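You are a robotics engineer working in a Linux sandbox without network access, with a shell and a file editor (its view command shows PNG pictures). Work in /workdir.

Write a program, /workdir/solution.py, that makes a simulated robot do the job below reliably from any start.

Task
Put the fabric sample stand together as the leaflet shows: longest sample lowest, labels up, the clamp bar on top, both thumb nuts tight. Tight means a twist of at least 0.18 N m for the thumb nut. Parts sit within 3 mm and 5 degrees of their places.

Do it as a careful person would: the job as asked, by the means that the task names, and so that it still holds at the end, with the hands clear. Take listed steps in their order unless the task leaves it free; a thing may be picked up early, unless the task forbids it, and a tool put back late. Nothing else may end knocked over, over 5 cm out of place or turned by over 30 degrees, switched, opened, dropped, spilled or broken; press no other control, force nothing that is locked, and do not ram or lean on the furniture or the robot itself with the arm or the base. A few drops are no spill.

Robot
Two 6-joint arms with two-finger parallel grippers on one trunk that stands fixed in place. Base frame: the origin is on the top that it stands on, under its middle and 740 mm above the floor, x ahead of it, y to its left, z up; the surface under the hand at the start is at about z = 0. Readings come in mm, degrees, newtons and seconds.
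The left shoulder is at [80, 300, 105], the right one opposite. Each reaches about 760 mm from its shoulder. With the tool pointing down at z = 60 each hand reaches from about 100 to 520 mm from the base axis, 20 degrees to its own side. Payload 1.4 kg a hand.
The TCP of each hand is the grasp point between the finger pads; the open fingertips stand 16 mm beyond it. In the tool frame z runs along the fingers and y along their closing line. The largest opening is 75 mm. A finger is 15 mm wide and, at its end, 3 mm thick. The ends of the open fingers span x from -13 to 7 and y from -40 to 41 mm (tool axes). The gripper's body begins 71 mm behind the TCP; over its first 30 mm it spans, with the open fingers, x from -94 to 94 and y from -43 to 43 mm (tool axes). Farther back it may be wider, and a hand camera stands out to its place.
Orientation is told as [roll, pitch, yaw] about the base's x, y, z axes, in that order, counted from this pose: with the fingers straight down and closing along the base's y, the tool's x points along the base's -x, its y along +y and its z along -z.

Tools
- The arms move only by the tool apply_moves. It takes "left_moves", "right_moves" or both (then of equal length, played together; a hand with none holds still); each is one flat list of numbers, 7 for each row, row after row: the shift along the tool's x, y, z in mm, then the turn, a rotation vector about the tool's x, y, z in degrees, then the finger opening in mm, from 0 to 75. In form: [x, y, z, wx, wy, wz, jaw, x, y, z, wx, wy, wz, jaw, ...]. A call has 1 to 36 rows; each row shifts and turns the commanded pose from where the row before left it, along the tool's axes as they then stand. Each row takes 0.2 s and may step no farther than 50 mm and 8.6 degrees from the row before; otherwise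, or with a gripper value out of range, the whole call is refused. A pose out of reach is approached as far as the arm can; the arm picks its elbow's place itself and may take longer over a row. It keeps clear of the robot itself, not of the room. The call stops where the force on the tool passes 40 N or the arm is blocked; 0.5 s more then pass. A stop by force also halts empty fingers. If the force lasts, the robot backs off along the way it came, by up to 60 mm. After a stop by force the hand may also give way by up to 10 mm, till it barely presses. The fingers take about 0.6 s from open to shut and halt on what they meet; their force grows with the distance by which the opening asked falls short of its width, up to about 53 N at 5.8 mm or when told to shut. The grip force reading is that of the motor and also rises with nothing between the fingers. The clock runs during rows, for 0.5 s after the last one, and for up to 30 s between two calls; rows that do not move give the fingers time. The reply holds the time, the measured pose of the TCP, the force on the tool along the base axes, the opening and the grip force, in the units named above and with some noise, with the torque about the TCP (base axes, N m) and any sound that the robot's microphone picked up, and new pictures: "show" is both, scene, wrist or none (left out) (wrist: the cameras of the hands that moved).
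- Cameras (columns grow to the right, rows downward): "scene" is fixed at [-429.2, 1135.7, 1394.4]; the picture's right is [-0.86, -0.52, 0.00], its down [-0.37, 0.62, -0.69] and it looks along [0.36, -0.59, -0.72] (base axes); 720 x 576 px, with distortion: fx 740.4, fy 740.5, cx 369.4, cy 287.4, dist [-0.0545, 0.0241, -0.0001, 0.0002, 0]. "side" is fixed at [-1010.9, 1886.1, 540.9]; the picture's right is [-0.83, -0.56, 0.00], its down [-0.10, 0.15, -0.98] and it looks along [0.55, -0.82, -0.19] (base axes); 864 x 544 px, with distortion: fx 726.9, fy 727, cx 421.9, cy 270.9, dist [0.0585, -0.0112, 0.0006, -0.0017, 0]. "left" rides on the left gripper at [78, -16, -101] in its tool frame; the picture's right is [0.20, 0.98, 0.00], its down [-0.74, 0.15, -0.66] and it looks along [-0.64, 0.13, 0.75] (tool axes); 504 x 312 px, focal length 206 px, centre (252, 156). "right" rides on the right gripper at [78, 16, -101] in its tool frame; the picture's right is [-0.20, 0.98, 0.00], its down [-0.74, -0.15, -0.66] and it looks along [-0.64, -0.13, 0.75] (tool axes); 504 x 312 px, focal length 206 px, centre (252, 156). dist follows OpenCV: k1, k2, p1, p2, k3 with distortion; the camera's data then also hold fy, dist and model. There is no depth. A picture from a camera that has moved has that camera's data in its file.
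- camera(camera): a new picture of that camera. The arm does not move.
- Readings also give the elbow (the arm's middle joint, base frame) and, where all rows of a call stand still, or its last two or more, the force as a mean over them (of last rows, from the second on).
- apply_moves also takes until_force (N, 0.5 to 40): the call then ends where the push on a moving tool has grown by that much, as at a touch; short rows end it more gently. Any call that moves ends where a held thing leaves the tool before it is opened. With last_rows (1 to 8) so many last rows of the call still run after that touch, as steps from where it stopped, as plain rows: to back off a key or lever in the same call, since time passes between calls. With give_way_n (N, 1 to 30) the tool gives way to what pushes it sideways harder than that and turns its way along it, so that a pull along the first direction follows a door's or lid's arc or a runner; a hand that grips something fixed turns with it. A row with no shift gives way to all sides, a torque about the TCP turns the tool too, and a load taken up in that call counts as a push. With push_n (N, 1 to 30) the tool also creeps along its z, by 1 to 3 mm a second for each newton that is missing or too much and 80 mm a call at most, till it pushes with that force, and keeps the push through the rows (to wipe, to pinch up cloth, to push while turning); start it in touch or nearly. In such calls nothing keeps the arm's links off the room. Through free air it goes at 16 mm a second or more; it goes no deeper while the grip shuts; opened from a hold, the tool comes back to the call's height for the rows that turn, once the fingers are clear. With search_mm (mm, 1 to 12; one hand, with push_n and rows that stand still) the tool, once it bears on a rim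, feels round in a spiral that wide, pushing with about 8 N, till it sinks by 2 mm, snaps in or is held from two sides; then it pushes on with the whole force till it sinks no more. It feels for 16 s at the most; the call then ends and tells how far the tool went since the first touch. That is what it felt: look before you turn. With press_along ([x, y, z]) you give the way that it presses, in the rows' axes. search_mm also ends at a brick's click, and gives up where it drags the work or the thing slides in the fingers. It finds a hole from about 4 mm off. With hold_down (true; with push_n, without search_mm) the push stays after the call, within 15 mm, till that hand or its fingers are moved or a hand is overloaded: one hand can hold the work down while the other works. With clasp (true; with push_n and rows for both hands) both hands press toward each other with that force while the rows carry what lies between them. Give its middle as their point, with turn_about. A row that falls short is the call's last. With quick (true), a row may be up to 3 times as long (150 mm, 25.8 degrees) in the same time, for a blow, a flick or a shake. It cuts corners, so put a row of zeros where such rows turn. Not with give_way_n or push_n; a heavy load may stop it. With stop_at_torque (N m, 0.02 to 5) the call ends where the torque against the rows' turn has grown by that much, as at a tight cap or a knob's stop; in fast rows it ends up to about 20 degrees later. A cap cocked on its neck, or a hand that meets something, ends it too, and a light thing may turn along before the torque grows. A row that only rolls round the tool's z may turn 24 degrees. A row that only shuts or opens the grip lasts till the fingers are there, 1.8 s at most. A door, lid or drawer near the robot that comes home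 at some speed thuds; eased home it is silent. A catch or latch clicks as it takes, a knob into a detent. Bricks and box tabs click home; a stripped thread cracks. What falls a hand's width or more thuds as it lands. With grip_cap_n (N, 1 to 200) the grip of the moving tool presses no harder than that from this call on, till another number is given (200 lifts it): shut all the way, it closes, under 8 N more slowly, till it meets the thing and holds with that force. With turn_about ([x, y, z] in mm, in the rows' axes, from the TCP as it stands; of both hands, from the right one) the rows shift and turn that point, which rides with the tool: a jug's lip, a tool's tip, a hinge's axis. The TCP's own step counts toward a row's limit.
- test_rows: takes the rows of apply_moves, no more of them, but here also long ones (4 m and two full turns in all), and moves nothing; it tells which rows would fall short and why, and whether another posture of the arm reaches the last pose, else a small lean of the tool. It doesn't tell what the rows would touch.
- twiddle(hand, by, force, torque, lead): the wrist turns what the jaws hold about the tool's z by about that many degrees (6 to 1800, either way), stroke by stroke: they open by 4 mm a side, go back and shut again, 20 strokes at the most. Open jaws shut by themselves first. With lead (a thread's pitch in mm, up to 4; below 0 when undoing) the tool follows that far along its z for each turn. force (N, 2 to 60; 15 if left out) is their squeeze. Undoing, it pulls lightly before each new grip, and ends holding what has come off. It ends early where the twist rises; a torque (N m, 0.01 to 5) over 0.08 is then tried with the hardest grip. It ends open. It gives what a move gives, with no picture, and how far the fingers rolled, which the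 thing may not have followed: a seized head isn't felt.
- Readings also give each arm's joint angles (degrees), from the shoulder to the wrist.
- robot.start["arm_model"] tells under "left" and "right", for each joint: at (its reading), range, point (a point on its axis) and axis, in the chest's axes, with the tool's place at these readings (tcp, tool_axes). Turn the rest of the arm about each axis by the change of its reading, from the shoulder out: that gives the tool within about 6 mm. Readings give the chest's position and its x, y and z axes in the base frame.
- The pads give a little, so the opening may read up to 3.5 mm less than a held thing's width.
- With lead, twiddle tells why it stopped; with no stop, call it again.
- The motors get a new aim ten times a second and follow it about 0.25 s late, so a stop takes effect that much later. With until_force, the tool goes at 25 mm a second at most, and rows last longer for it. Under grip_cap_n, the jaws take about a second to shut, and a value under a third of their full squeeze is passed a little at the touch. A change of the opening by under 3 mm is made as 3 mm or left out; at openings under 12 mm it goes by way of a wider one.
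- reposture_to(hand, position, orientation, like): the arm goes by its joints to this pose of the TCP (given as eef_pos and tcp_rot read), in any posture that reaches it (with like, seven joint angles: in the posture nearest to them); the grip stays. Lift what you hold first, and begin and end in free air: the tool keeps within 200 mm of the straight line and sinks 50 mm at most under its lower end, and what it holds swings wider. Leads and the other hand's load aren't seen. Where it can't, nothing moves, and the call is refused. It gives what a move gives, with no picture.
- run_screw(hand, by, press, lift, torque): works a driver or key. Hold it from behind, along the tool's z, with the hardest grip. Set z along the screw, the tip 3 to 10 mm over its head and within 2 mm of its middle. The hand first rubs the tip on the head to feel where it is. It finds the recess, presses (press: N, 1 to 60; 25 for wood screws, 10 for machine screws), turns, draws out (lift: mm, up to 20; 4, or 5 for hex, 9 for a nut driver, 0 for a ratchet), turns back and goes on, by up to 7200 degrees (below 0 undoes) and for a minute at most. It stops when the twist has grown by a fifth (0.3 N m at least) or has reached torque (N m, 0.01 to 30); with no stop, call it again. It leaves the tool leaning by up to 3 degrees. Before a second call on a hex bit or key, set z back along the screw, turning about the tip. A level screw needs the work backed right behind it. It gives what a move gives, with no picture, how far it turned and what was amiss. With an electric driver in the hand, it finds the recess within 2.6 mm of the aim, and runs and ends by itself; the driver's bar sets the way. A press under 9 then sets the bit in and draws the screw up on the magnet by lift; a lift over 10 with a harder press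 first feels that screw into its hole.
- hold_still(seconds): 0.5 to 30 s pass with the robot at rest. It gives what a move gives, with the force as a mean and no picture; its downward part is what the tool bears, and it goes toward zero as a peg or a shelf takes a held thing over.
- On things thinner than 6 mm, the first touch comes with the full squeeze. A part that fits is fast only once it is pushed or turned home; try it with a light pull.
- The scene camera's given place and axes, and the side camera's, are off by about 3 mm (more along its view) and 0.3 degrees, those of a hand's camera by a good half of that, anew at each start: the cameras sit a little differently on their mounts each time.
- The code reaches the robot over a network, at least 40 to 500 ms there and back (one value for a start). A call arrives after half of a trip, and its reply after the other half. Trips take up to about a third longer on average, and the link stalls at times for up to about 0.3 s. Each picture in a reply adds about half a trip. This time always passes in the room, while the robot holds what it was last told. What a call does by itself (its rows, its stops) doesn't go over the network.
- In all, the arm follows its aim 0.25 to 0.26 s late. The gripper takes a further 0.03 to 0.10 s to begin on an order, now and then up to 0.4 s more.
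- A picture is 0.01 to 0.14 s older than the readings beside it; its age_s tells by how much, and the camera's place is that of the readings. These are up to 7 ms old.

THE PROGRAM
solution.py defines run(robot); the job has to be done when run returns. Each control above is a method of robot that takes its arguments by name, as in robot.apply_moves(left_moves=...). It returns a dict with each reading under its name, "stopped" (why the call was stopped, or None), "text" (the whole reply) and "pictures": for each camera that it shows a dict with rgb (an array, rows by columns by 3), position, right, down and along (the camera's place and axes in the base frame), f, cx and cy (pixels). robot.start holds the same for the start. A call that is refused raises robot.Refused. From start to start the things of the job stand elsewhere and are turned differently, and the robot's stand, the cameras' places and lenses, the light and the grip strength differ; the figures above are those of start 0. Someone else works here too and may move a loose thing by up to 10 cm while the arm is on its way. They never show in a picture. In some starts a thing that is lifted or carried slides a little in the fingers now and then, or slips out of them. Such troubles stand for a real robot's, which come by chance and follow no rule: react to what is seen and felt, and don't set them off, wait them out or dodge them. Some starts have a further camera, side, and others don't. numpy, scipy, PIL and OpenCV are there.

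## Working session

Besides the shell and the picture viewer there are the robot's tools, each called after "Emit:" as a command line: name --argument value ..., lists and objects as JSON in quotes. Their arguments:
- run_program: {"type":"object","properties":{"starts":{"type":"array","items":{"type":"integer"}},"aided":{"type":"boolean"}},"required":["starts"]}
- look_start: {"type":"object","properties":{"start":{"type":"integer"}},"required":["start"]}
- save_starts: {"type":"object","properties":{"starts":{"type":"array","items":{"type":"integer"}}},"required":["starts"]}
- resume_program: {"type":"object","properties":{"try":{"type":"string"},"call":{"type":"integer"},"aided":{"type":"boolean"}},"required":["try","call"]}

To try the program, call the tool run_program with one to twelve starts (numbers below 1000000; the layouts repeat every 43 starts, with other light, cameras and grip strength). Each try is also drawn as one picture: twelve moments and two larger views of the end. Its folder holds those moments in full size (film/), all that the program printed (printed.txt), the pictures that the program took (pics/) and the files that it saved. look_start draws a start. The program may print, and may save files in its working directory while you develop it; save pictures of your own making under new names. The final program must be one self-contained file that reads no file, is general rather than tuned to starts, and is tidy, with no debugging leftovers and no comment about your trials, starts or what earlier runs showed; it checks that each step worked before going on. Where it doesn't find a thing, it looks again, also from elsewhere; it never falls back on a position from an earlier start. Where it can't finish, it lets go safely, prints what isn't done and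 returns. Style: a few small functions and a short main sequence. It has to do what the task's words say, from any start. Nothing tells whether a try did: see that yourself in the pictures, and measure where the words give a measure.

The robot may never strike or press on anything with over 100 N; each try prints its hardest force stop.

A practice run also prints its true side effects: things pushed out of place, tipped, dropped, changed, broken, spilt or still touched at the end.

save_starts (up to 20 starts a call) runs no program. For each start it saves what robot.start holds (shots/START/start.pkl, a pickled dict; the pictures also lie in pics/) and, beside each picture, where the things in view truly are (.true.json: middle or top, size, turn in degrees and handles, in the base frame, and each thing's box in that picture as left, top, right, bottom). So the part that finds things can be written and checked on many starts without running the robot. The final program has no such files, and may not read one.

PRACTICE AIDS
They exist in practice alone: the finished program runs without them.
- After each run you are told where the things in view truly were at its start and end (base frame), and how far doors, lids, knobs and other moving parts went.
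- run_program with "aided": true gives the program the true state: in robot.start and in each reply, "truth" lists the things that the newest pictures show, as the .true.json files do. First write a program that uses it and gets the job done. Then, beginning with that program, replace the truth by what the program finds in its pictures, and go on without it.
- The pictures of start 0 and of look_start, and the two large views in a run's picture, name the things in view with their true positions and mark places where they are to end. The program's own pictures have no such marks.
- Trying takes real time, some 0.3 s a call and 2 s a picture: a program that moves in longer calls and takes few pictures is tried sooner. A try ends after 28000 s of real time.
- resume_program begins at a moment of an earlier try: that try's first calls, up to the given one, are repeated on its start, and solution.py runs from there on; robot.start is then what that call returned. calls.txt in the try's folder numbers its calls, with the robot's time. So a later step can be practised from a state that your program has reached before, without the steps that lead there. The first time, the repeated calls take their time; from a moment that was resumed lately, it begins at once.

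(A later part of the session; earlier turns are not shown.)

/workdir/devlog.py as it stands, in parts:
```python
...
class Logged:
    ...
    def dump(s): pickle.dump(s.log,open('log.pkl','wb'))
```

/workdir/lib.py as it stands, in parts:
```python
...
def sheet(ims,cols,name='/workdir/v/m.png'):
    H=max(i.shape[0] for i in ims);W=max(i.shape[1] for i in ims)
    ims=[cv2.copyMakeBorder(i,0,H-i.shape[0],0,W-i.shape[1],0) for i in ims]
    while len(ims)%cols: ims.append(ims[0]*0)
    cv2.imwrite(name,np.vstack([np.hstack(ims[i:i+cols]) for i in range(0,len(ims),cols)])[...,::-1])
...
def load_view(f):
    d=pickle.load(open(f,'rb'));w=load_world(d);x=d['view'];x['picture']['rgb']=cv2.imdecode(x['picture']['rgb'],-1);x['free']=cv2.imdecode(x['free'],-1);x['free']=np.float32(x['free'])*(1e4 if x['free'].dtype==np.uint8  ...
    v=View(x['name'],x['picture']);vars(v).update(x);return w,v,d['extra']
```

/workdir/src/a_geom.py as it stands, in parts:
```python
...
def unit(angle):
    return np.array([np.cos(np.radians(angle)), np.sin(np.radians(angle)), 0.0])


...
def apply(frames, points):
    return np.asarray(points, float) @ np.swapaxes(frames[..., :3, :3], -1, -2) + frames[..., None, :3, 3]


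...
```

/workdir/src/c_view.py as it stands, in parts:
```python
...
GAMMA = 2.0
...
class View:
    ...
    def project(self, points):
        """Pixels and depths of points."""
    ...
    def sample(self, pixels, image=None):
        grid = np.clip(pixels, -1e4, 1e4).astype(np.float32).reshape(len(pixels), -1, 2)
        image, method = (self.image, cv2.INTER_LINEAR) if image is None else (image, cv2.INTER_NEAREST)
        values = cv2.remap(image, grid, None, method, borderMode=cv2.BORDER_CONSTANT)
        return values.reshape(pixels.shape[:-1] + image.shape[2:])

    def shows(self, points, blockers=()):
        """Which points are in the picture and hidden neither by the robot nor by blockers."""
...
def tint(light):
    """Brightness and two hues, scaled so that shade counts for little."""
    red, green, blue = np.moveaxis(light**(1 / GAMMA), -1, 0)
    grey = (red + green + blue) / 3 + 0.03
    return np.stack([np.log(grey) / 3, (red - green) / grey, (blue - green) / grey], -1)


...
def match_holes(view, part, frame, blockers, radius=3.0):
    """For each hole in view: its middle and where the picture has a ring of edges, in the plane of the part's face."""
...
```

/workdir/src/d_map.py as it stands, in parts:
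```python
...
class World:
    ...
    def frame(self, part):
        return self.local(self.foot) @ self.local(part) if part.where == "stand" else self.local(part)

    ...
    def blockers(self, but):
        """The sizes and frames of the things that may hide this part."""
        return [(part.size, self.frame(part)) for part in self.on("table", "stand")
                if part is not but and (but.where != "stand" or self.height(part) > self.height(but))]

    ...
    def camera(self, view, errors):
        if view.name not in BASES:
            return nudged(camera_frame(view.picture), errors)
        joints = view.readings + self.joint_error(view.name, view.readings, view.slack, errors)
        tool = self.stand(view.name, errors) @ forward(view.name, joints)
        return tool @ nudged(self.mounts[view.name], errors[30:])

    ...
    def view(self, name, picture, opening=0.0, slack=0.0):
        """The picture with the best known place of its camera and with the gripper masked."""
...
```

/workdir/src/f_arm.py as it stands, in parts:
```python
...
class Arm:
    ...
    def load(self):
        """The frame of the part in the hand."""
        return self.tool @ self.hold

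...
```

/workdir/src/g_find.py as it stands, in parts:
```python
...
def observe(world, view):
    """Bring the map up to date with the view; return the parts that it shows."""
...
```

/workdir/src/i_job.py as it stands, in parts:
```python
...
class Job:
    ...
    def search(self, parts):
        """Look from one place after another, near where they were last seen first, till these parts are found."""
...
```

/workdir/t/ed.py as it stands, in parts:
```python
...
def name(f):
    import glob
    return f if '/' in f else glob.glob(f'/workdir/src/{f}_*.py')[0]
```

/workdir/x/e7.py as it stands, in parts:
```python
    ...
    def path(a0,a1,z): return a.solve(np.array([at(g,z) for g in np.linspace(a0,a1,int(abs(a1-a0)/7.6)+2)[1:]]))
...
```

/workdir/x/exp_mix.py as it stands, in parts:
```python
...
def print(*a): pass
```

```bash
cd /workdir && export OMP_NUM_THREADS=1 OPENBLAS_NUM_THREADS=1; cat > t/eye2.py <<'E'
import sys,re;sys.path.insert(0,'/workdir')
from lib import *
def marks(view,part,frame,blockers):
    rings=[[radius*unit(a) for a in range(0,360,15)] for radius in (5.3,10.5)];M=[]
    for _,hole in match_holes(view,part,frame,blockers):
        e,f=tint(view.sample(view.project(hole+rings@frame[:3,:3].T)[0]));M.append(np.median(norm(e-np.median(f,0),axis=1)))
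    return M
out=[]
for d in sorted(glob.glob('runs/042_*'))[int(sys.argv[1])::2]:
    L=pickle.load(open(d+'/log.pkl','rb'));T={e.get('n'):e['reply'].get('truth') for e in L};part=None;k=0
    for line in open(d+'/dbg.txt'):
        m=re.match(r'\[(\d+)\] PLAN t=\d+ (\w+) sample.*\(.(mount|lay|flip|drag)',line)
        if m: part,k=m[2],2;continue
        m=re.match(r'\[(\d+)\] +obs (left|right)(.*)\|',line)
        if 'TROUBLE' in line: k=0
        if m and k:
            k-=1
            if not re.search(part[:4].ljust(4)+'(?!\?)',m[3]): continue
            n=int(m[1]);w,v,_=load_view(f'{d}/o{n:04d}.pkl');p=[p for p in w.parts if p.name.startswith(part)][0]
            t=[t for t in T[n] or [] if t['size'][1]==p.size[0] and 'sample' in t['name']]
            if not t: continue
            observe(w,v);M=marks(v,p,w.frame(p),w.blockers(p));F=w.frame(p)
            out.append((d[-3:],n,part,t[0]['tilt'],np.round(M,3).tolist(),int(norm(apply(F,p.holes)-v.camera[:3,3],axis=1).min())))
pickle.dump(out,open(f'/tmp/eye{sys.argv[1]}.pkl','wb'))
E
(timeout 550 python3 t/eye2.py 0 2>&1 | tail -3 & timeout 550 python3 t/eye2.py 1 2>&1 | tail -3; wait); python3 - <<'E'
import pickle,numpy as np
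o=sum((pickle.load(open(f'/tmp/eye{k}.pkl','rb')) for k in (0,1)),[])
up=[x for x in o if x[3]<90];dn=[x for x in o if x[3]>90]
print(len(up),len(dn),'no holes',sum(not x[4] for x in up),sum(not x[4] for x in dn))
print('up lowest');[print(x) for x in sorted([x for x in up if x[4]],key=lambda x:max(x[4]))[:8]]
print('down highest');[print(x) for x in sorted([x for x in dn if x[4]],key=lambda x:-max(x[4]))[:10]]
print([x for x in dn if not x[4]][:20])
E
```

```text
/workdir/t/eye2.py:18: SyntaxWarning: invalid escape sequence '\?'
  if not re.search(part[:4].ljust(4)+'(?!\?)',m[3]): continue
/workdir/t/eye2.py:18: SyntaxWarning: invalid escape sequence '\?'
  if not re.search(part[:4].ljust(4)+'(?!\?)',m[3]): continue
326 97 no holes 10 2
up lowest
('511', 569, 'red', 0, [0.07599999755620956, 0.052000001072883606], 219)
('511', 306, 'yellow', 49, [0.10700000077486038, 0.07699999958276749], 188)
('511', 248, 'yellow', 40, [0.11100000143051147, 0.10499999672174454], 171)
('511', 267, 'yellow', 53, [0.11500000208616257, 0.06800000369548798], 145)
('506', 295, 'yellow', 51, [0.11599999666213989, 0.09300000220537186], 165)
('500', 336, 'yellow', 54, [0.11699999868869781, 0.09600000083446503], 171)
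('511', 304, 'yellow', 49, [0.12099999934434891], 222)
('508', 415, 'green', 38, [0.1289999932050705, 0.0820000022649765], 203)
down highest
('511', 592, 'red', 180, [0.0430000014603138, 0.07199999690055847], 200)
('506', 382, 'red', 154, [0.035999998450279236, 0.06199999898672104], 175)
('511', 594, 'red', 180, [0.039000000804662704, 0.061000000685453415], 153)
('511', 351, 'yellow', 180, [0.035999998450279236, 0.05999999865889549], 210)
('511', 321, 'yellow', 180, [0.05900000035762787], 180)
('511', 398, 'yellow', 171, [0.05400000140070915, 0.05700000002980232], 210)
('506', 384, 'red', 154, [0.054999999701976776, 0.050999999046325684], 139)
('506', 397, 'red', 154, [0.05299999937415123], 180)
('511', 409, 'yellow', 171, [0.052000001072883606], 197)
('505', 233, 'yellow', 180, [0.04699999839067459], 204)
[('500', 138, 'navy', 180, [], 214), ('500', 140, 'navy', 180, [], 176)]
```

```bash
cd /workdir && export OMP_NUM_THREADS=1 OPENBLAS_NUM_THREADS=1; python3 - <<'E'
import sys;sys.path.insert(0,'/workdir')
from lib import *
ims=[]
for s,n,name in (('511',569,'red'),('511',592,'red'),('511',594,'red'),('506',382,'red'),('511',351,'yellow'),('511',306,'yellow'),('500',138,'navy'),('508',415,'green')):
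    w,v,_=load_view(f'runs/042_start{s}/o{n:04d}.pkl');p=[p for p in w.parts if p.name.startswith(name)][0];observe(w,v);F=w.frame(p)
    g=np.stack(np.meshgrid(np.arange(-130,130,.5),np.arange(-32,32,.5),[8]),-1)[:,:,0]
    P=apply(F,g);im=v.sample(v.project(P)[0])**(1/GAMMA)*255*(0.5+0.5*v.shows(P))[...,None];ims.append(np.uint8(im.clip(0,255)))
sheet(ims,2)
E
```

```text
(no output)
```

View /workdir/v/m.png

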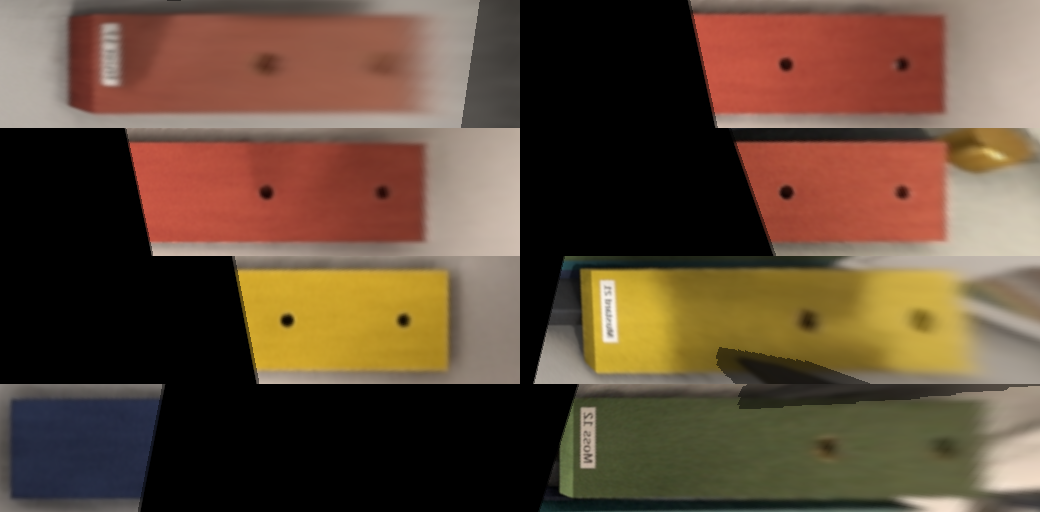

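```bash
cd /workdir; ls; wc -l src/*; cat build.py; cat t/ed.py
```

```text
__pycache__
build.py
ck
dev.py
devlog.py
kin.py
lib.py
pics
runs
shots
solution.py
solution_clean_1710.txt
solution_clean_1900.txt
src
src_bak_1005
src_bak_1130
src_bak_1300
src_bak_1445
src_bak_1600
src_bak_1710
src_bak_1900
src_bak_2030
src_bak_2215
start0
t
v
vis.py
x
   141 src/a_geom.py
    87 src/b_parts.py
   232 src/c_view.py
   210 src/d_map.py
   452 src/e_plan.py
   166 src/f_arm.py
   252 src/g_find.py
   291 src/h_skills.py
   166 src/i_job.py
  1997 total
import sys,glob
# build.py [extra files...]: joins src/[a-z]_*.py (+ extras) into solution.py
fs=sorted(glob.glob('/workdir/src/[a-y]_*.py'))+sys.argv[1:]
txt='\n\n'.join(open(f).read().rstrip('\n')+'\n' for f in fs)
open('/workdir/solution.py','w').write(txt)
def sub(f,a,b):
    f=name(f);s=open(f).read();assert s.count(a)==1,(f,a,s.count(a));open(f,'w').write(s.replace(a,b))
def between(f,a,b,new):
    f=name(f);s=open(f).read();i=s.index(a);j=s.index(b,i) if b else len(s);open(f,'w').write(s[:i]+new+s[j:])
def name(f):
    import glob
    return f if '/' in f else glob.glob(f'/workdir/src/{f}_*.py')[0]
```

```bash
cd /workdir; cat src/h_skills.py
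```

```text
# ---------------------------------------------------------------- skills

STROKE, TIGHT, PRESS = 45.0, 0.35, 5.0


def fingertips(tool):
    """The level frame between the fingertips, with y along their closing line."""
    return pose(apply(tool, [FINGERTIP * UP])[0], rot((0, 0, heading(tool[:3, 1]) - 90)))


def borne_out(view, part, frame, slack):
    """Whether the view has a part in the hand at frame: its holes, or a nut's rims, within slack."""
    if part.kind == "nut":
        return (np.abs(match_edges(view, part, frame, [], 3)[2]) < slack + 0.5).sum() > 8
    misses = [min(norm(np.diff(pair, axis=0)), norm(np.diff(view.project(pair)[0], axis=0)))
              for pair in match_holes(view, part, frame, [])]
    share = support(view, part, frame, [])[1]
    return np.mean(misses) < slack and share > 0.45 if misses else share > 0.8


def held_frame(view, part, expected, spread):
    """Where the view has the part that should be in the hand about there, or None."""
    tips = fingertips(view.tool)
    for scale, radii in ((1, (4, 3, 2, 2)), (3, (16, 12, 8, 5, 3, 2, 2))):
        frame = fit_frame(view, part, expected, tips, scale * spread, radii)
        if borne_out(view, part, frame, 1.5):
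            return frame
    return None


def see(arm):
    """Look from the hand, check what it holds, and return the parts that show on the table."""
    view, part = arm.look(), arm.part
    if part:
        frame = view.tool @ arm.hold
        if not borne_out(view, part, frame, 0.7):
            frame = held_frame(view, part, frame, SLIP_ERROR)
        if frame is None:
            raise Trouble(f"the {part.name} doesn't show in the hand as it should")
        arm.hold = inv(view.tool) @ frame
        rim, normals = part.outline()
        view.cover(apply(frame, np.r_[rim + normals, rim + normals + UP * part.size[2]]))
    return observe(arm.world, view)


def approach(arm, part, grasp):
    """Bring the hand over its place on the part, by sight, and return that place."""
    world = arm.world
    for height in (90, 32):
        expected = world.frame(part) @ grasp
        arm.travel(arm.above(expected, height))
        seen = part in see(arm)
        if part.where != "table" or norm(twist_between(expected, world.frame(part) @ grasp)) > 15:
            raise Trouble(f"the {part.name} has been moved")
        if seen and part.kind == "sample" and not part.upset:
            if plain_holes(arm.view, part, world.frame(part), world.blockers(part)):
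                part.axis = -UP
                raise Trouble(f"the {part.name} lies label down")
    if not seen:
        part.where, part.fallen = "lost", part.fallen or len(part.tried) > 1
        raise Trouble(f"the {part.name} isn't where it was")
    return poise(arm, world.frame(part) @ grasp, part.size[2] + 7)


def poise(arm, target, height):
    """Bring the hand to rest right over the target, and return that."""
    for _ in range(3):
        arm.hover(raised(target, height))
        if norm(twist_between(target, arm.tool)[:2]) < 2.5:
            break
    return target


def take(arm, part, grasp):
    """Grip the part with the fingertips on the table, and lift it."""
    arm.jaw = part.opening
    part.tried += (arm.world.frame(part) @ grasp,)
    target = approach(arm, part, grasp)
    arm.line(raised(target, 2 if part.kind == "nut" else -3), spacing=5)
    if arm.tool[2, 3] > target[2, 3] + part.size[2] * 0.4 + 3.3:
        raise Trouble(f"the fingers didn't get down beside the {part.name}")
    arm.grip(0)
    view = arm.look()
    tips, lying = fingertips(view.tool), arm.world.frame(part)
    aside = tips[:3, 1] * (tips[:3, 1] @ (target - view.tool)[:3, 3])
    frame = held_frame(view, part, pose(-aside) @ lying, GRIP_ERROR)
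    if frame is None or not arm.grips(part):
        raise Trouble(f"the fingers didn't close on the {part.name} as they should")
    arm.part, arm.hold, part.where, part.tried = part, inv(view.tool) @ frame, "hand", ()
    arm.rise(max(40, POSTS[0, 2] + 20 - frame[2, 3]) if frame[2, 3] > 14 else 40)
    part.fallen = False


def let_go(arm, frame, where, spread):
    part, arm.part = arm.part, None
    arm.world.place(part, frame, where, spread)
    arm.grip(part.opening + 2)


def lay(arm, spot):
    """Put the part in the hand down on the table."""
    arm.travel(arm.above(spot @ inv(arm.hold), 40))
    with suppress(Trouble):
        see(arm)
    taken = clearance(placed(spot, part_balls(arm.part)), obstacles(arm.world)) < 3
    if taken or np.isinf(strain(arm.solve(spot @ inv(arm.hold)))):
        raise Trouble(f"the {arm.part.name} can't be laid down there")
    arm.line(raised(spot, 12) @ inv(arm.hold))
    arm.line(raised(spot, -6) @ inv(arm.hold), spacing=5)
    let_go(arm, arm.load, "table", 4.0)
    arm.rise(40)


def drag(arm, part, grasp, spot):
    """Press the shut fingers on the part and draw it toward the spot."""
    arm.jaw = 0.0
    part.tried += (arm.world.frame(part) @ grasp,)
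    start = approach(arm, part, grasp)
    shift = twist_between(arm.world.frame(part), spot) * [1, 1, 0, 0, 0, 0]
    arm.move([arm.pressing(start, PRESS)], step=5, rest=2)
    arm.move([arm.pressing(nudged(start, shift * share), PRESS) for share in np.linspace(0, 1, 9)], step=10)
    arm.world.place(part, arm.tool @ inv(grasp), spread=25.0)
    arm.rise(40)


def seize(arm, part, grasp):
    """Grip a part that lies badly where the map has it, and lift it."""
    arm.jaw, target = part.opening, arm.world.frame(part) @ grasp
    part.tried += (target,)
    arm.travel(arm.above(target @ pose(-30 * UP), 25))
    poise(arm, target @ pose(-30 * UP), 0)
    arm.line(target, spacing=5)
    arm.grip(0)
    if not arm.grips(part):
        raise Trouble(f"the fingers didn't close on the {part.name} as they should")
    arm.part, arm.hold, part.where, part.tried = part, inv(grasp), "hand", ()
    arm.rise(40)


def tip_over(arm, leaning):
    """Set the part in the hand down in this frame, from which it tips onto a better face."""
    part, release = arm.part, leaning @ inv(arm.hold)
    arm.rise(max(5, release[2, 3] - arm.tool[2, 3]))
    arm.travel(arm.above(release, 40))
    arm.line(raised(release, 12))
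    arm.line(raised(release, -4), spacing=5)
    part.fallen, part.axis = True, UP
    let_go(arm, planar(*part.middle(arm.load)[:2], heading(arm.load[:3, 0])), "table", 10.0)
    arm.rise(40)


def line_up(arm, seat):
    """Measure the stand and the part in the hand from beside the posts; return the part's frame on their tops."""
    world = arm.world
    on_top, choice = raised(seat, POSTS[0, 2] - seat[2, 3]), np.arange(6) // 2 / 4
    for _ in range(4):
        foot = world.frame(world.foot)
        stations = np.array([foot @ pose((-back, aside, 16)) @ on_top @ inv(arm.hold)
                             for back, aside in product((0, 25, 50), (-105, 105))])
        cost = rate(arm.side, stations, 0, obstacles(world, arm.side), rise=0)
        best = np.argmin(choice + cost + 1.5 * over_stand(world, arm.load, stations @ arm.hold))
        arm.travel(arm.solve(stations[best]))
        if not any(part is world.foot or part.where == "stand" for part in see(arm)):
            choice[best % 2::2] += 1
            choice[best] += 5
        elif norm(twist_between(foot, world.frame(world.foot))) < 10:
            return world.frame(world.foot) @ on_top
    world.foot.where = "lost"
    raise Trouble("the foot isn't where it was")


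def offset(arm, top):
    """How far the holes of the part in the hand are from the tops of the posts."""
    anchor = np.zeros((1, 3)) if arm.part.kind == "nut" else arm.part.holes * [1, 1, 0]
    return (apply(arm.load, anchor) - apply(top, anchor)).mean(0)


def tap(arm, top, aim):
    """Let the part down on the posts at this offset; return where it met them and how low it got."""
    for _ in range(4):
        arm.hover(pose((*aim, 10)) @ top @ inv(arm.hold))
        over = offset(arm, top)
        if norm(over[:2] - aim) < 1.3 and abs(twist_between(top, arm.load)[5]) < 0.7:
            break
    arm.dip(over[2] + 11)
    return np.r_[over[:2], offset(arm, top)[2]]


def thread(arm, top, doubt, taps):
    """Tap the part where its holes most likely lie over the posts till it sinks; return its frame at their tops."""
    steps = np.arange(-7, 7.1, 0.25)
    grid = np.stack(np.meshgrid(steps, steps), -1)
    chance = np.exp(-0.5 * (grid**2).sum(-1) / doubt**2)
    rim = tap(arm, top, 6 * arm.tool[:2, 1])[2]
    for _ in range(taps):
        best = np.unravel_index(cv2.GaussianBlur(chance, (0, 0), 2).argmax(), chance.shape)
        *spot, height = tap(arm, top, grid[best])
        if height < rim - 3.5:
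            return pose((*offset(arm, top)[:2], rim)) @ top
        chance *= 1 - 0.85 * np.exp(-(norm(grid - spot, axis=-1) / 0.9)**4)
        rim += (height - rim) / 4
    return None


def lower(arm, top, depth):
    """Let the part down the posts, with a wiggle that takes it past the steps below their threads."""
    hole, phase = top @ pose(arm.part.holes[0] * [1, 1, 0]), np.linspace(0, 2 * np.pi, 33)[1:, None]
    grasp = inv(hole) @ top @ inv(arm.hold)
    wiggle, descent = np.sin(phase * [2, 3, 0, 0, 0, 4]) * [2.2, 2.2, 0, 0, 0, 3], (8 + 1.6 * phase) * np.eye(6)[2]
    for vigour in np.linspace(1, 1.5, 6):
        arm.move(arm.solve(np.array([nudged(hole, twist) for twist in vigour * (wiggle - descent)]) @ grasp))
        arm.line(raised(hole, -23 * vigour) @ grasp, spacing=6)
        if offset(arm, top)[2] < -16:
            arm.line(raised(hole, -depth - 3) @ grasp, spacing=6)
            if offset(arm, top)[2] < 9 - depth:
                return
            break
        arm.line(raised(hole, -9) @ grasp)
    raise Trouble(f"the {arm.part.name} sticks on the posts")


def mount(arm, seat):
    """Thread the part in the hand onto the posts and let it down to its seat."""
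    world, part, depth = arm.world, arm.part, POSTS[0, 2] - seat[2, 3]
    for doubt, taps in ((1.3, 10), (2.2, 20), (3.5, 30)):
        top = line_up(arm, seat)
        arm.line(raised(top, 20) @ inv(arm.hold))
        top = thread(arm, top, doubt, taps)
        if top is not None:
            break
        arm.rise(25)
    else:
        raise Trouble(f"the {part.name} didn't go onto the posts")
    if part.kind != "nut":
        lower(arm, top, depth)
    let_go(arm, world.frame(world.foot) @ seat, "stand", 1.0)
    arm.line(raised(arm.tool, depth + 15))


def stroke_path(arm, centre):
    """Joints that turn the hand clockwise about a nut, with the lean that is easiest."""
    ahead, options = heading(centre[:2] - BASES[arm.side]), []
    for lean in (12, 16, 20, 24, 28, 32):
        tools = [planar(*centre[:2], ahead + angle, centre[2]) @ tool_pose((lean / 12, 0, 0), 0, lean) @ TIP
                 for angle in np.linspace(STROKE, -STROKE, 13)]
        options.append(arm.solve(np.array(tools)))
    return min(options, key=lambda joints: strain(joints).max() + norm(joints[0, 4]) / 40)


def tighten(arm, nut):
    """Turn the nut down stroke by stroke till it resists; its twist is read four times in each stroke."""
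    arm.jaw = 44.0
    arm.travel(lifted(arm.side, stroke_path(arm, arm.world.frame(nut)[:3, 3])[0], 35))
    see(arm)
    for stroke in range(45):
        centre = arm.world.frame(nut)[:3, 3] + 5 * UP
        path = stroke_path(arm, centre)
        arm.move(path[::-1] if stroke else path[:1])
        arm.grip(0)
        if not arm.grips(nut):
            nut.fallen = True
            arm.world.place(nut, pose(centre), "lost")
            raise Trouble(f"the {nut.name} isn't on its post")
        for quarter in np.split(stroke_path(arm, centre - 3 * UP)[1:], 4):
            arm.move(quarter, rest=0)
            nut.tight = arm.sensed("moment")[2] > TIGHT
            if nut.tight:
                arm.grip(44)
                return arm.rise(30)
        arm.grip(44)
        arm.world.state[nut.slot][2] -= min(0.25, arm.world.height(nut) - POSTS[0, 2] + 12)
    raise Trouble(f"the {nut.name} doesn't get tight")


def recover(arm):
    """Get the hand into free air, and lay down what it still holds."""
    world, part = arm.world, arm.part
    if part and arm.sensed("width") < 0.6 * part.width:
        part.fallen = True
        world.place(part, arm.load, "lost")
        arm.part = part = None
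    if part is None and arm.jaw == 0:
        arm.grip(min(arm.sensed("width") + 18, 75))
    arm.rise(np.clip(CRUISE - arm.tool[2, 3], 5, 40 if part is None else 100))
    arm.sync()
    if part:
        by_faces = part.width == part.size[2]
        spots = free_spots(world, part) @ (on_edge(part, np.sign(inv(arm.hold)[1, 3])) if by_faces else pose())
        cost = rate(arm.side, spots @ inv(arm.hold), part.opening, obstacles(world, arm.side))
        cost += norm(spots[:, :2, 3] - arm.load[:2, 3], axis=1) / 300
        (tip_over if by_faces else lay)(arm, spots[cost.argmin()])
```

```bash
cd /workdir; cat src/i_job.py src/g_find.py
```

```text
# ---------------------------------------------------------------- the job

NEAR_LOOKOUTS = [(25, 200, 15), (0, 190, 10), (55, 230, 12)]
FAR_LOOKOUTS = [(90, 190, 10), (-25, 200, 15), (-60, 190, 10), (-5, 300, 15), (35, 320, 20), (75, 300, 15),
                (-40, 320, 20), (0, 400, 28)]
BASE_LOOKOUTS = [(swing, 190, 12, -100) for swing in (15, -30, -60, -90)] + [(-60, 190, 12, 100)]


class Job:
    """The two arms at work on one stand."""

    def __init__(self, robot):
        self.robot, self.world = robot, World(robot.start)
        self.arms = {side: Arm(robot, self.world, side) for side in BASES}
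        self.arm = None

    def use(self, side):
        if self.arm is not self.arms[side]:
            self.arm = self.arms[side]
            self.arm.sync()
        return self.arm

    def park(self, side):
        if norm(self.arms[side].joints - self.world.parked[side]) > 8:
            self.use(side).travel(self.world.parked[side])

    def call(self, side):
        """The arm on this side, with the other one out of its way."""
        self.park(OTHER[side])
        return self.use(side)

    def overview(self):
        view = self.world.view("scene", self.robot.camera(camera="scene")["pictures"]["scene"])
        observe(self.world, view)
        return view

    def look_from(self, side, joints):
        arm = self.call(side)
        arm.jaw = 75.0
        arm.travel(joints)
        view = arm.look()
        observe(self.world, view)
        return view

    def survey(self):
        """Find the foot, and by it the walls and the leaflet, without reaching out."""
        world, views = self.world, [self.overview()]
        for side in BASES:
            self.park(side)
        views.append(self.overview())
        for entry in NEAR_LOOKOUTS:
            for side in BASES:
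                views += [self.look_from(side, lookout(side, *entry)), self.overview()]
            if world.foot.where == "table":
                world.bench = world.frame(world.foot)
                world.leaflet = find_leaflet(world, views)
                if world.leaflet is not None:
                    break
        else:
            raise Trouble("the foot or the leaflet is nowhere to be seen")
        for part, view in product(world.on("table"), views):
            if crosses_box(view.camera[:3, 3], world.frame(part)[None, :3, 3], *board(world.leaflet)):
                part.where = "lost"
        world.parked = {side: parking(world, side) for side in BASES}
        self.overview()

    def search(self, parts):
        """Look from one place after another, near where they were last seen first, till these parts are found."""
        world = self.world
        entries = NEAR_LOOKOUTS + FAR_LOOKOUTS + BASE_LOOKOUTS
        places = [(side, lookout(side, *entry)) for entry in entries for side in BASES]
        places = [(side, joints) for side, joints in places
                  if clearance(arm_balls(side, joints, hand_balls(75)), obstacles(world, side)) > 15]
        while places and (lost := [part for part in parts if part.where == "lost"]):
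            misses = [norm(forward(*place)[:2, 3] - world.frame(lost[0])[:2, 3]) for place in places]
            self.attempt(self.look_from, *places.pop(np.argmin(misses)))
            self.overview()

    def attempt(self, step, *arguments):
        """Try a step; if it goes wrong, get the hand free and empty. Return what the step returns, or None."""
        try:
            return step(*arguments)
        except (Trouble, self.robot.Refused) as trouble:
            print(trouble)
        for _ in range(5):
            with suppress(Trouble, self.robot.Refused):
                return recover(self.arm)
        raise Trouble(f"the {self.arm.side} arm can't get free")

    def look_round(self, part):
        """Views of the part from three sides."""
        views = []
        for _ in range(3):
            side, tool = vantage(self.world, part, views, self.arm.side)
            part.tried += (tool,)
            views.append(self.look_from(side, self.arms[side].solve(tool)))
        return views

    def inspect(self, nut):
        """Learn how a nut lies."""
        found = attitude(self.look_round(nut), nut.middle(self.world.frame(nut)))
        if found is None:
            nut.where = "lost"
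            raise Trouble(f"the {nut.name} isn't where it was")
        middle, nut.axis = found
        nut.fallen = middle[2] > 11
        self.world.place(nut, pose(middle - UP * nut.size[2] / 2), spread=3.0)

    def examine(self, part):
        """Learn how a flat part lies that has fallen; the edges alone don't tell that well where it leans steeply."""
        frame = leaning(self.world, [self.overview(), *self.look_round(part)], part)
        if part.fallen and frame is not None:
            self.world.place(part, frame, spread=8.0)

    def advance(self, part, again):
        """Mount the part, or bring it to where it can be mounted from."""
        if again and part.kind == "nut":
            self.inspect(part)
        plan = plan_for(self.world, part)
        if plan is None:
            part.where = "lost"
            raise Trouble(f"neither arm can get at the {part.name}")
        arm = self.call(plan.side)
        if plan.action == "drag":
            return drag(arm, part, plan.grasp, plan.target)
        (seize if plan.action == "turn" else take)(arm, part, plan.grasp)
        {"mount": mount, "lay": lay, "turn": tip_over, "flip": tip_over}[plan.action](arm, plan.target)

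    def fasten(self, nut):
        centre = self.world.frame(nut)[:3, 3]
        side = min(BASES, key=lambda side: strain(stroke_path(self.arms[side], centre)).max() + (side != self.arm.side))
        tighten(self.call(side), nut)

    def assemble(self, part):
        """Go on till the part is on the stand, and a nut tight."""
        foot = self.world.foot
        for attempt in range(16):
            if part.fallen and part.kind != "nut":
                self.attempt(self.examine, part)
            self.search([foot, part])
            if "lost" not in (foot.where, part.where) and not part.done:
                self.attempt(*((self.fasten, part) if part.where == "stand" else (self.advance, part, attempt > 0)))
            if part.done:
                return
        raise Trouble(f"the {part.name} can't be fitted")


def lookout(side, swing, reach, lean, roll=0):
    """Joints that hold the hand's camera over the table; swing and roll count toward the other arm."""
    yaw, roll = (swing, roll) if side == "right" else (-swing, -roll)
    return inverse(side, tool_pose([*BASES[side], 190] + reach * unit(yaw), yaw, lean)) + roll * ROLL


def run(robot):
    job = Job(robot)
    parts = job.world.parts[1:]
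    try:
        job.survey()
        job.search(parts)
        for part in parts:
            job.assemble(part)
        print("The stand is put together and both thumb nuts are tight.")
    except (Trouble, robot.Refused) as trouble:
        print(f"Not finished: {trouble}. Still to be fitted:", ", ".join(part.name for part in parts if not part.done))
    with suppress(Trouble):
        job.attempt(job.park, job.arm.side)
# ---------------------------------------------------------------- finding things

CELL = 3.0
CELLS = np.stack(np.meshgrid(np.arange(-150, 1000, CELL), np.arange(-850, 850, CELL), [0], indexing="ij"), -1)[:, :, 0]
CUBE = np.array(list(product((-1, 1), repeat=3)))


def hide_robot(world, view):
    """Mask the arms, the pole and the leaflet."""
    view.cover_balls(POLE_BALLS)
    for side, base in BASES.items():
        view.cover(CUBE * [40, 104, 4] + [*base, 4])
        if side != view.name:
            view.cover_balls(np.r_[[[*base, 40, 50]], whole_arm(side, world.postures[side])])
    if world.leaflet is not None:
        frame, half, _ = box(*board(world.leaflet))
        view.cover(apply(frame, CUBE * half))


def top_view(world, view, height):
    """The view seen from above, in parts of the table's colour, and where that is known."""
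    points = CELLS + UP * height
    rays = view.camera[:3, 3] - points
    known = view.shows(points) & (rays[..., 2] > 0.3 * norm(rays, axis=-1))
    if world.bench is not None:
        known &= (np.abs(apply(inv(world.bench), points)[..., :2]) < np.array(TABLE_SIZE) / 2 - 10).all(-1)
    else:
        known &= (points[..., 0] > 100) & (norm(points[..., :2] - [250, 0], axis=-1) < 450)
    colours = view.sample(view.project(points)[0])**(1 / GAMMA)
    return colours / table_colour(colours, known), known


def table_colour(colours, known):
    """The colour that the bare table has around each cell."""
    small, known = colours[::4, ::4], known[::4, ::4]
    if known.sum() < 30:
        return 1.0
    bright = small[known].sum(1) > np.percentile(small[known].sum(1), 30)
    table = np.median(small[known][bright], axis=0)
    for tolerance in (0.12, 0.06, 0.04):
        bare = known * np.exp(-(norm(tint(small**GAMMA) - tint(table**GAMMA), axis=-1) / tolerance)**4)
        weight = cv2.GaussianBlur(bare, (0, 0), 7)[..., None]
        table = (cv2.GaussianBlur(small * bare[..., None], (0, 0), 7) + 0.01 * table) / (weight + 0.01)
    return cv2.resize(table, colours.shape[1::-1]) + 1e-3


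def likeness(part, colours):
    """From 1 for the part's own colour down to 0."""
    own = tint(np.array(part.colour)**GAMMA)
    scale = 0.05 + (0.35 if part.kind == "nut" else 0.16) * norm(own)
    return 1 / (1 + (norm((tint(colours**GAMMA) - own) * [0.7, 1, 1], axis=-1) / scale)**4)


def candidates(world, view, part, base, blockers):
    """Frames at this height where the view has a patch of the part's colour and shape, the best first."""
    colours, known = top_view(world, view, base + (8.5 if part.kind == "nut" else part.size[2]))
    like = (likeness(part, cv2.GaussianBlur(colours, (0, 0), 0.8)) - 0.5) * known
    cells = 2 * np.argwhere(cv2.blur(like, (5, 5))[::2, ::2] > (0.0 if part.kind != "nut" else 0.01))
    cells = cells[cv2.blur(like, (31, 31))[tuple(cells.T)] != 0]
    for size, frame in blockers:
        if frame[2, 3] + size[2] > base + 7:
            cells = cells[(np.abs(apply(inv(frame), CELLS[tuple(cells.T)])[:, :2]) > np.array(size[:2]) / 2 + 5).any(1)]
    rim, normals = part.outline(step=16)
    yaws = heading(world.frame(part)[:3, 0]) + (np.arange(-88, 90, 4) if part.kind != "nut" else np.zeros(1))
    scores = np.zeros((len(yaws), len(cells)), np.float32)
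    for score, yaw in zip(scores, yaws):
        for sign, points in ((1, rim - 6 * normals), (-1, rim + 7 * normals)):
            steps = np.int32((apply(planar(0, 0, yaw), points)[:, :2] / CELL).round()) @ [like.shape[1], 1]
            score += sign * like.take(cells @ [like.shape[1], 1] + steps[:, None], mode="wrap").mean(0)
    best, places = scores.max(0), CELLS[tuple(cells.T)]
    for _ in range(4):
        if len(best) and best.max() > {"foot": 0.4, "nut": 0.6}.get(part.kind, 0.27):
            index = best.argmax()
            yield planar(*places[index, :2], yaws[scores[:, index].argmax()], base)
            best[norm(places - places[index], axis=1) < 30] = 0


def guesses(world, view, part, blockers):
    """Frames from which to start a fit; a fallen part may lie at any height and, last of all, askew."""
    if not part.fallen:
        yield from candidates(world, view, part, world.height(part) * (part.where == "stand"), blockers)
        return
    for base in range(0, 100, 15):
        yield from candidates(world, view, part, base, blockers)
    for base in (15, 45, 75) if part.kind != "nut" else ():
        for frame in islice(candidates(world, view, part, base, blockers), 2):
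            yield from (frame @ pose(turn=rot(tilt)) for tilt in ((0, 25, 0), (0, -25, 0), (35, 0, 0), (-35, 0, 0)))


def settle(view, part, frame, blockers):
    """The frame near this one that suits the part best: by its sides, then by its ends and marks, then by all."""
    spread, radii = (FALL_ERROR, (10, 8, 6, 4, 3)) if part.fallen else (FIND_ERROR, (6, 4, 3))
    frame = fit_frame(view, part, frame, frame, spread, radii, blockers, holes=False)
    if part.kind != "nut":
        turns = np.array([0, 180] if part.kind == "sample" and part.where != "stand" else [0])
        frames = frame @ np.array([planar(along, 0, turn) for along in np.arange(-60, 61, 1.5) for turn in turns])
        scores = agreement(view, part, frames, blockers).reshape(-1, len(turns))
        frame = frames[(cv2.blur(scores, (1, 3)) - turns / 900).argmax()]
    return fit_frame(view, part, frame, frame, spread, (4, 3, 2, 2), blockers)


def find(world, view, part, blockers):
    """The frame at which the view shows the part, or None."""
    needed = 0.5 if part.kind == "foot" or part.faint else 1.4 if part.where == "stand" else 1.6
    best, most, eye = None, 0, view.camera[:3, 3]
    for guess in guesses(world, view, part, blockers):
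        frame = settle(view, part, guess, blockers)
        count, share = support(view, part, frame, blockers)
        marks = 3 if part.kind == "nut" else agreement(view, part, frame[None], blockers)[0]
        behind = [2 * part.middle(frame) - eye]
        twin = any(size == part.size and crosses_box(eye, behind, size, other) for size, other in blockers)
        if share > 0.5 and count > 0.5 * len(part.outline()[0]) and marks > needed and not twin:
            if not part.fallen or part.kind == "nut" or share + marks / 10 > 1.2:
                return frame
            if share + marks / 10 > most:
                best, most = frame, share + marks / 10
    return best


def locate(world, view, part, confirmed):
    """Search the view for the part, or for the foot by the top of its stack; return whether it is now on the map."""
    if part.where == "stand":
        return False
    mark, stand = world.top if part is world.foot else part, [world.foot] + world.on("stand")
    rivals = (world.on("table") if part.kind == "nut" else confirmed) + world.on("stand")
    frame = find(world, view, mark, [(other.size, world.frame(other)) for other in rivals
                                     if other not in (stand if part is world.foot else [part])])
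    if frame is None:
        return False
    before = world.state.copy(), world.covariance.copy(), part.where, part.origin
    world.sight(view, part, frame @ inv(world.frame(mark)) @ world.frame(part))
    if world.confirm(view, [mark]):
        return True
    world.state, world.covariance, part.where, part.origin = before
    world.aim_view(view)
    return False


def observe(world, view):
    """Bring the map up to date with the view; return the parts that it shows."""
    hide_robot(world, view)
    confirmed = []
    for part in world.in_view(view):
        if part.kind != "nut" and world.doubt(view, part) > 5 and locate(world, view, part, confirmed):
            confirmed.append(part)
    scales = {part: view.picture["f"] / view.project(world.frame(part)[:3, 3])[1] for part in world.in_view(view)}
    sure = [part for part, scale in scales.items()
            if part not in confirmed and world.doubt(view, part) < (min(8 * scale, 12) if part.kind == "nut" else 12)]
    confirmed += world.confirm(view, sure)
    for part in world.in_view(view) + world.on("lost"):
        if part not in confirmed and locate(world, view, part, confirmed):
            confirmed.append(part)
    for part in confirmed:
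        for seat in world.frame(world.foot) @ seats(world, part) if part.fallen else ():
            if norm(twist_between(seat, world.frame(part))[:3]) < 3.5:
                world.place(part, seat, "stand", 1.0)
    return confirmed


def brass_within(view, brass, middles, axis):
    """How much more brass than not the view has within the outlines of nuts with these middles and this axis."""
    rays = middles - view.camera[:3, 3]
    ranges = norm(rays, axis=-1)
    rays /= ranges[:, None]
    across = np.cross(axis, rays)
    sine = norm(across, axis=-1, keepdims=True) + 1e-9
    steps, (radius, half_height) = np.linspace(-0.95, 0.95, 20), NUT_CORE
    reach = half_height * sine + radius * np.abs(rays @ axis)[:, None] * np.sqrt(1 - steps**2)
    chords = middles[:, None] + radius * steps[:, None] * (across / sine)[:, None]
    points = chords[:, :, None] + (reach[..., None] * steps)[..., None] * np.cross(rays, across / sine)[:, None, None]
    return (view.sample(view.project(points)[0], brass).mean(2) * reach).mean(1) * (180 / ranges)**2


def attitude(views, middle):
    """The middle of a nut that stands or lies about there and the direction of its closed top, or None."""
    brasses = [np.clip(-10 * tint(view.image)[..., 2] - 3.3, -1, 1) * (view.free > 9000) for view in views]
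    axes = np.array([UP] + [unit(angle) for angle in range(0, 180, 10)])
    shifts = np.array(list(product(range(-2, 3), repeat=3)))

    def scores(step, axis):
        return np.array([brass_within(*pair, middle + step * shifts, axis) for pair in zip(views, brasses)])

    for step in (8, 4, 2, 1, 0.5):
        middle = middle + step * shifts[scores(step, UP).sum(0).argmax()]
    fits = np.array([scores(0.8, axis).max(1).mean() + 0.7 * axis[2] for axis in axes])
    axis, closed = axes[fits.argmax()], 0.0
    face = 2 * shifts[shifts[:, 2] == 0] @ np.linalg.svd(axis[None])[2][::-1]
    for view in views:
        facing = axis @ (view.camera[:3, 3] - middle) / norm(view.camera[:3, 3] - middle)
        light = view.sample(view.project(middle + np.sign(facing) * axis * NUT_CORE[1] + face)[0]).sum(-1)
        closed += facing**3 * np.clip(light.min() / (np.median(light) + 1e-6) - 0.45, -0.3, 0.3)
    return (middle, axis if closed >= 0 else -axis) if fits.max() > 5 else None


def hue_mask(world, view, part):
    """For each pixel: 1 for the part's hue, down to -1, and 0 where the robot may be in the way."""
    bare = apply(world.bench, list(product(range(-300, 301, 25), range(-500, 501, 25), [0])))
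    table_light = np.median(view.sample(view.project(bare[view.shows(bare)])[0]), 0)
    own = tint(np.array(part.colour)**GAMMA)
    off = norm((tint(view.image / table_light) - own) * [0.3, 1, 1], axis=-1) / (0.03 + 0.3 * norm(own[1:]))
    return np.float32(np.clip(4 - 4 * off, -1, 1) * (view.free > 9000))


def hue_within(view, mask, part, middles):
    """How much more of its hue than not the view has within the outlines of a flat part with these middle frames."""
    angles = np.radians(list(product(np.arange(6, 180, 12), np.arange(11.25, 180, 22.5))))
    eyes = apply(inv(middles), [view.camera[:3, 3]])
    diagonal = np.cos(angles[:, [0, 1, 1]]) * np.where(UP, -np.sign(eyes[..., 1:2] * eyes[..., 2:]), 1) * part.size / 2
    area = np.sin(angles).prod(1) * (np.abs(eyes) @ [0, part.size[2] / part.size[1], 1])
    seen = area / np.maximum(norm(eyes - diagonal, axis=-1), 80)**3
    return 2.5 * (view.sample(view.project(apply(middles, diagonal))[0], mask) * seen).mean(1)


def leaning(world, views, part):
    """A frame, upper face up, in which a fallen flat part suits the views much better than on the map, or None."""
    last, dice = world.frame(part) @ pose(UP * part.size[2] / 2), np.random.default_rng(0)
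    middles = planar(*last[:2, 3], heading(last[:3, 0]), 50)[None]
    masks = [hue_mask(world, view, part) * norm(view.camera[:3, 3] - middles[0, :3, 3])**2 for view in views]

    def scores(middles):
        return sum(hue_within(view, mask, part, middles) for view, mask in zip(views, masks))

    for count, shrink in zip([4000] + [500] * 17, 0.8**np.arange(18)):
        twists = dice.normal(size=(count, 6)) * [30, 30, 25, 45, 15, 15] * shrink
        middles = np.r_[middles, dice.choice(middles, count) @ [pose(twist[:3], rot(twist[3:])) for twist in twists]]
        middles = middles[np.argsort(-scores(middles))[:15]]
    frame = middles[0] @ pose(turn=rot((180 * (middles[0, 2, 2] < 0), 0, 0))) @ pose(-UP * part.size[2] / 2)
    return frame if scores(middles)[0] > max(0.7, 1.42 * scores(last[None])[0] * (part.where != "lost")) else None


def leaflet_scores(views, frames):
    """For frames of the leaflet's lower edge: how clearly the views show a bright board there."""
    width, height = LEAFLET_SIZE
    rim, normals = Part("board", "board", (width, height, 0), None).outline(step=30)
    upright = pose(turn=rot((0, LEAFLET_TILT, 0)) @ [[0, 0, 1], [1, 0, 0], [0, 1, 0]]) @ pose((0, height / 2, 0))
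    points, scores = apply(frames @ upright, np.r_[rim - 5 * normals, rim + 5 * normals]), 0
    for view in views:
        inside, outside = np.split(view.sample(view.project(points)[0]).sum(-1) + 0.01, 2, axis=1)
        seen = np.logical_and(*np.split(view.shows(points), 2, axis=1))
        scores += (np.clip(np.log(inside / outside) / 0.3, -0.5, 1) * seen).sum(1)
    return scores


def find_leaflet(world, views):
    """The frame of the lower edge of the leaflet, which stands behind the foot, or None."""
    best = world.bench @ pose((210, 0, 0))
    for steps, counts in (((8, 8, 3), (5, 16, 5)), ((2, 2, 0.7), (4, 4, 4))):
        grid = product(*(step * np.arange(-count, count + 1) for step, count in zip(steps, counts)))
        frames = best @ np.array([planar(*entry) for entry in grid])
        scores = leaflet_scores(views, frames)
        best = frames[scores.argmax()]
    return best if scores.max() > 45 else None
```

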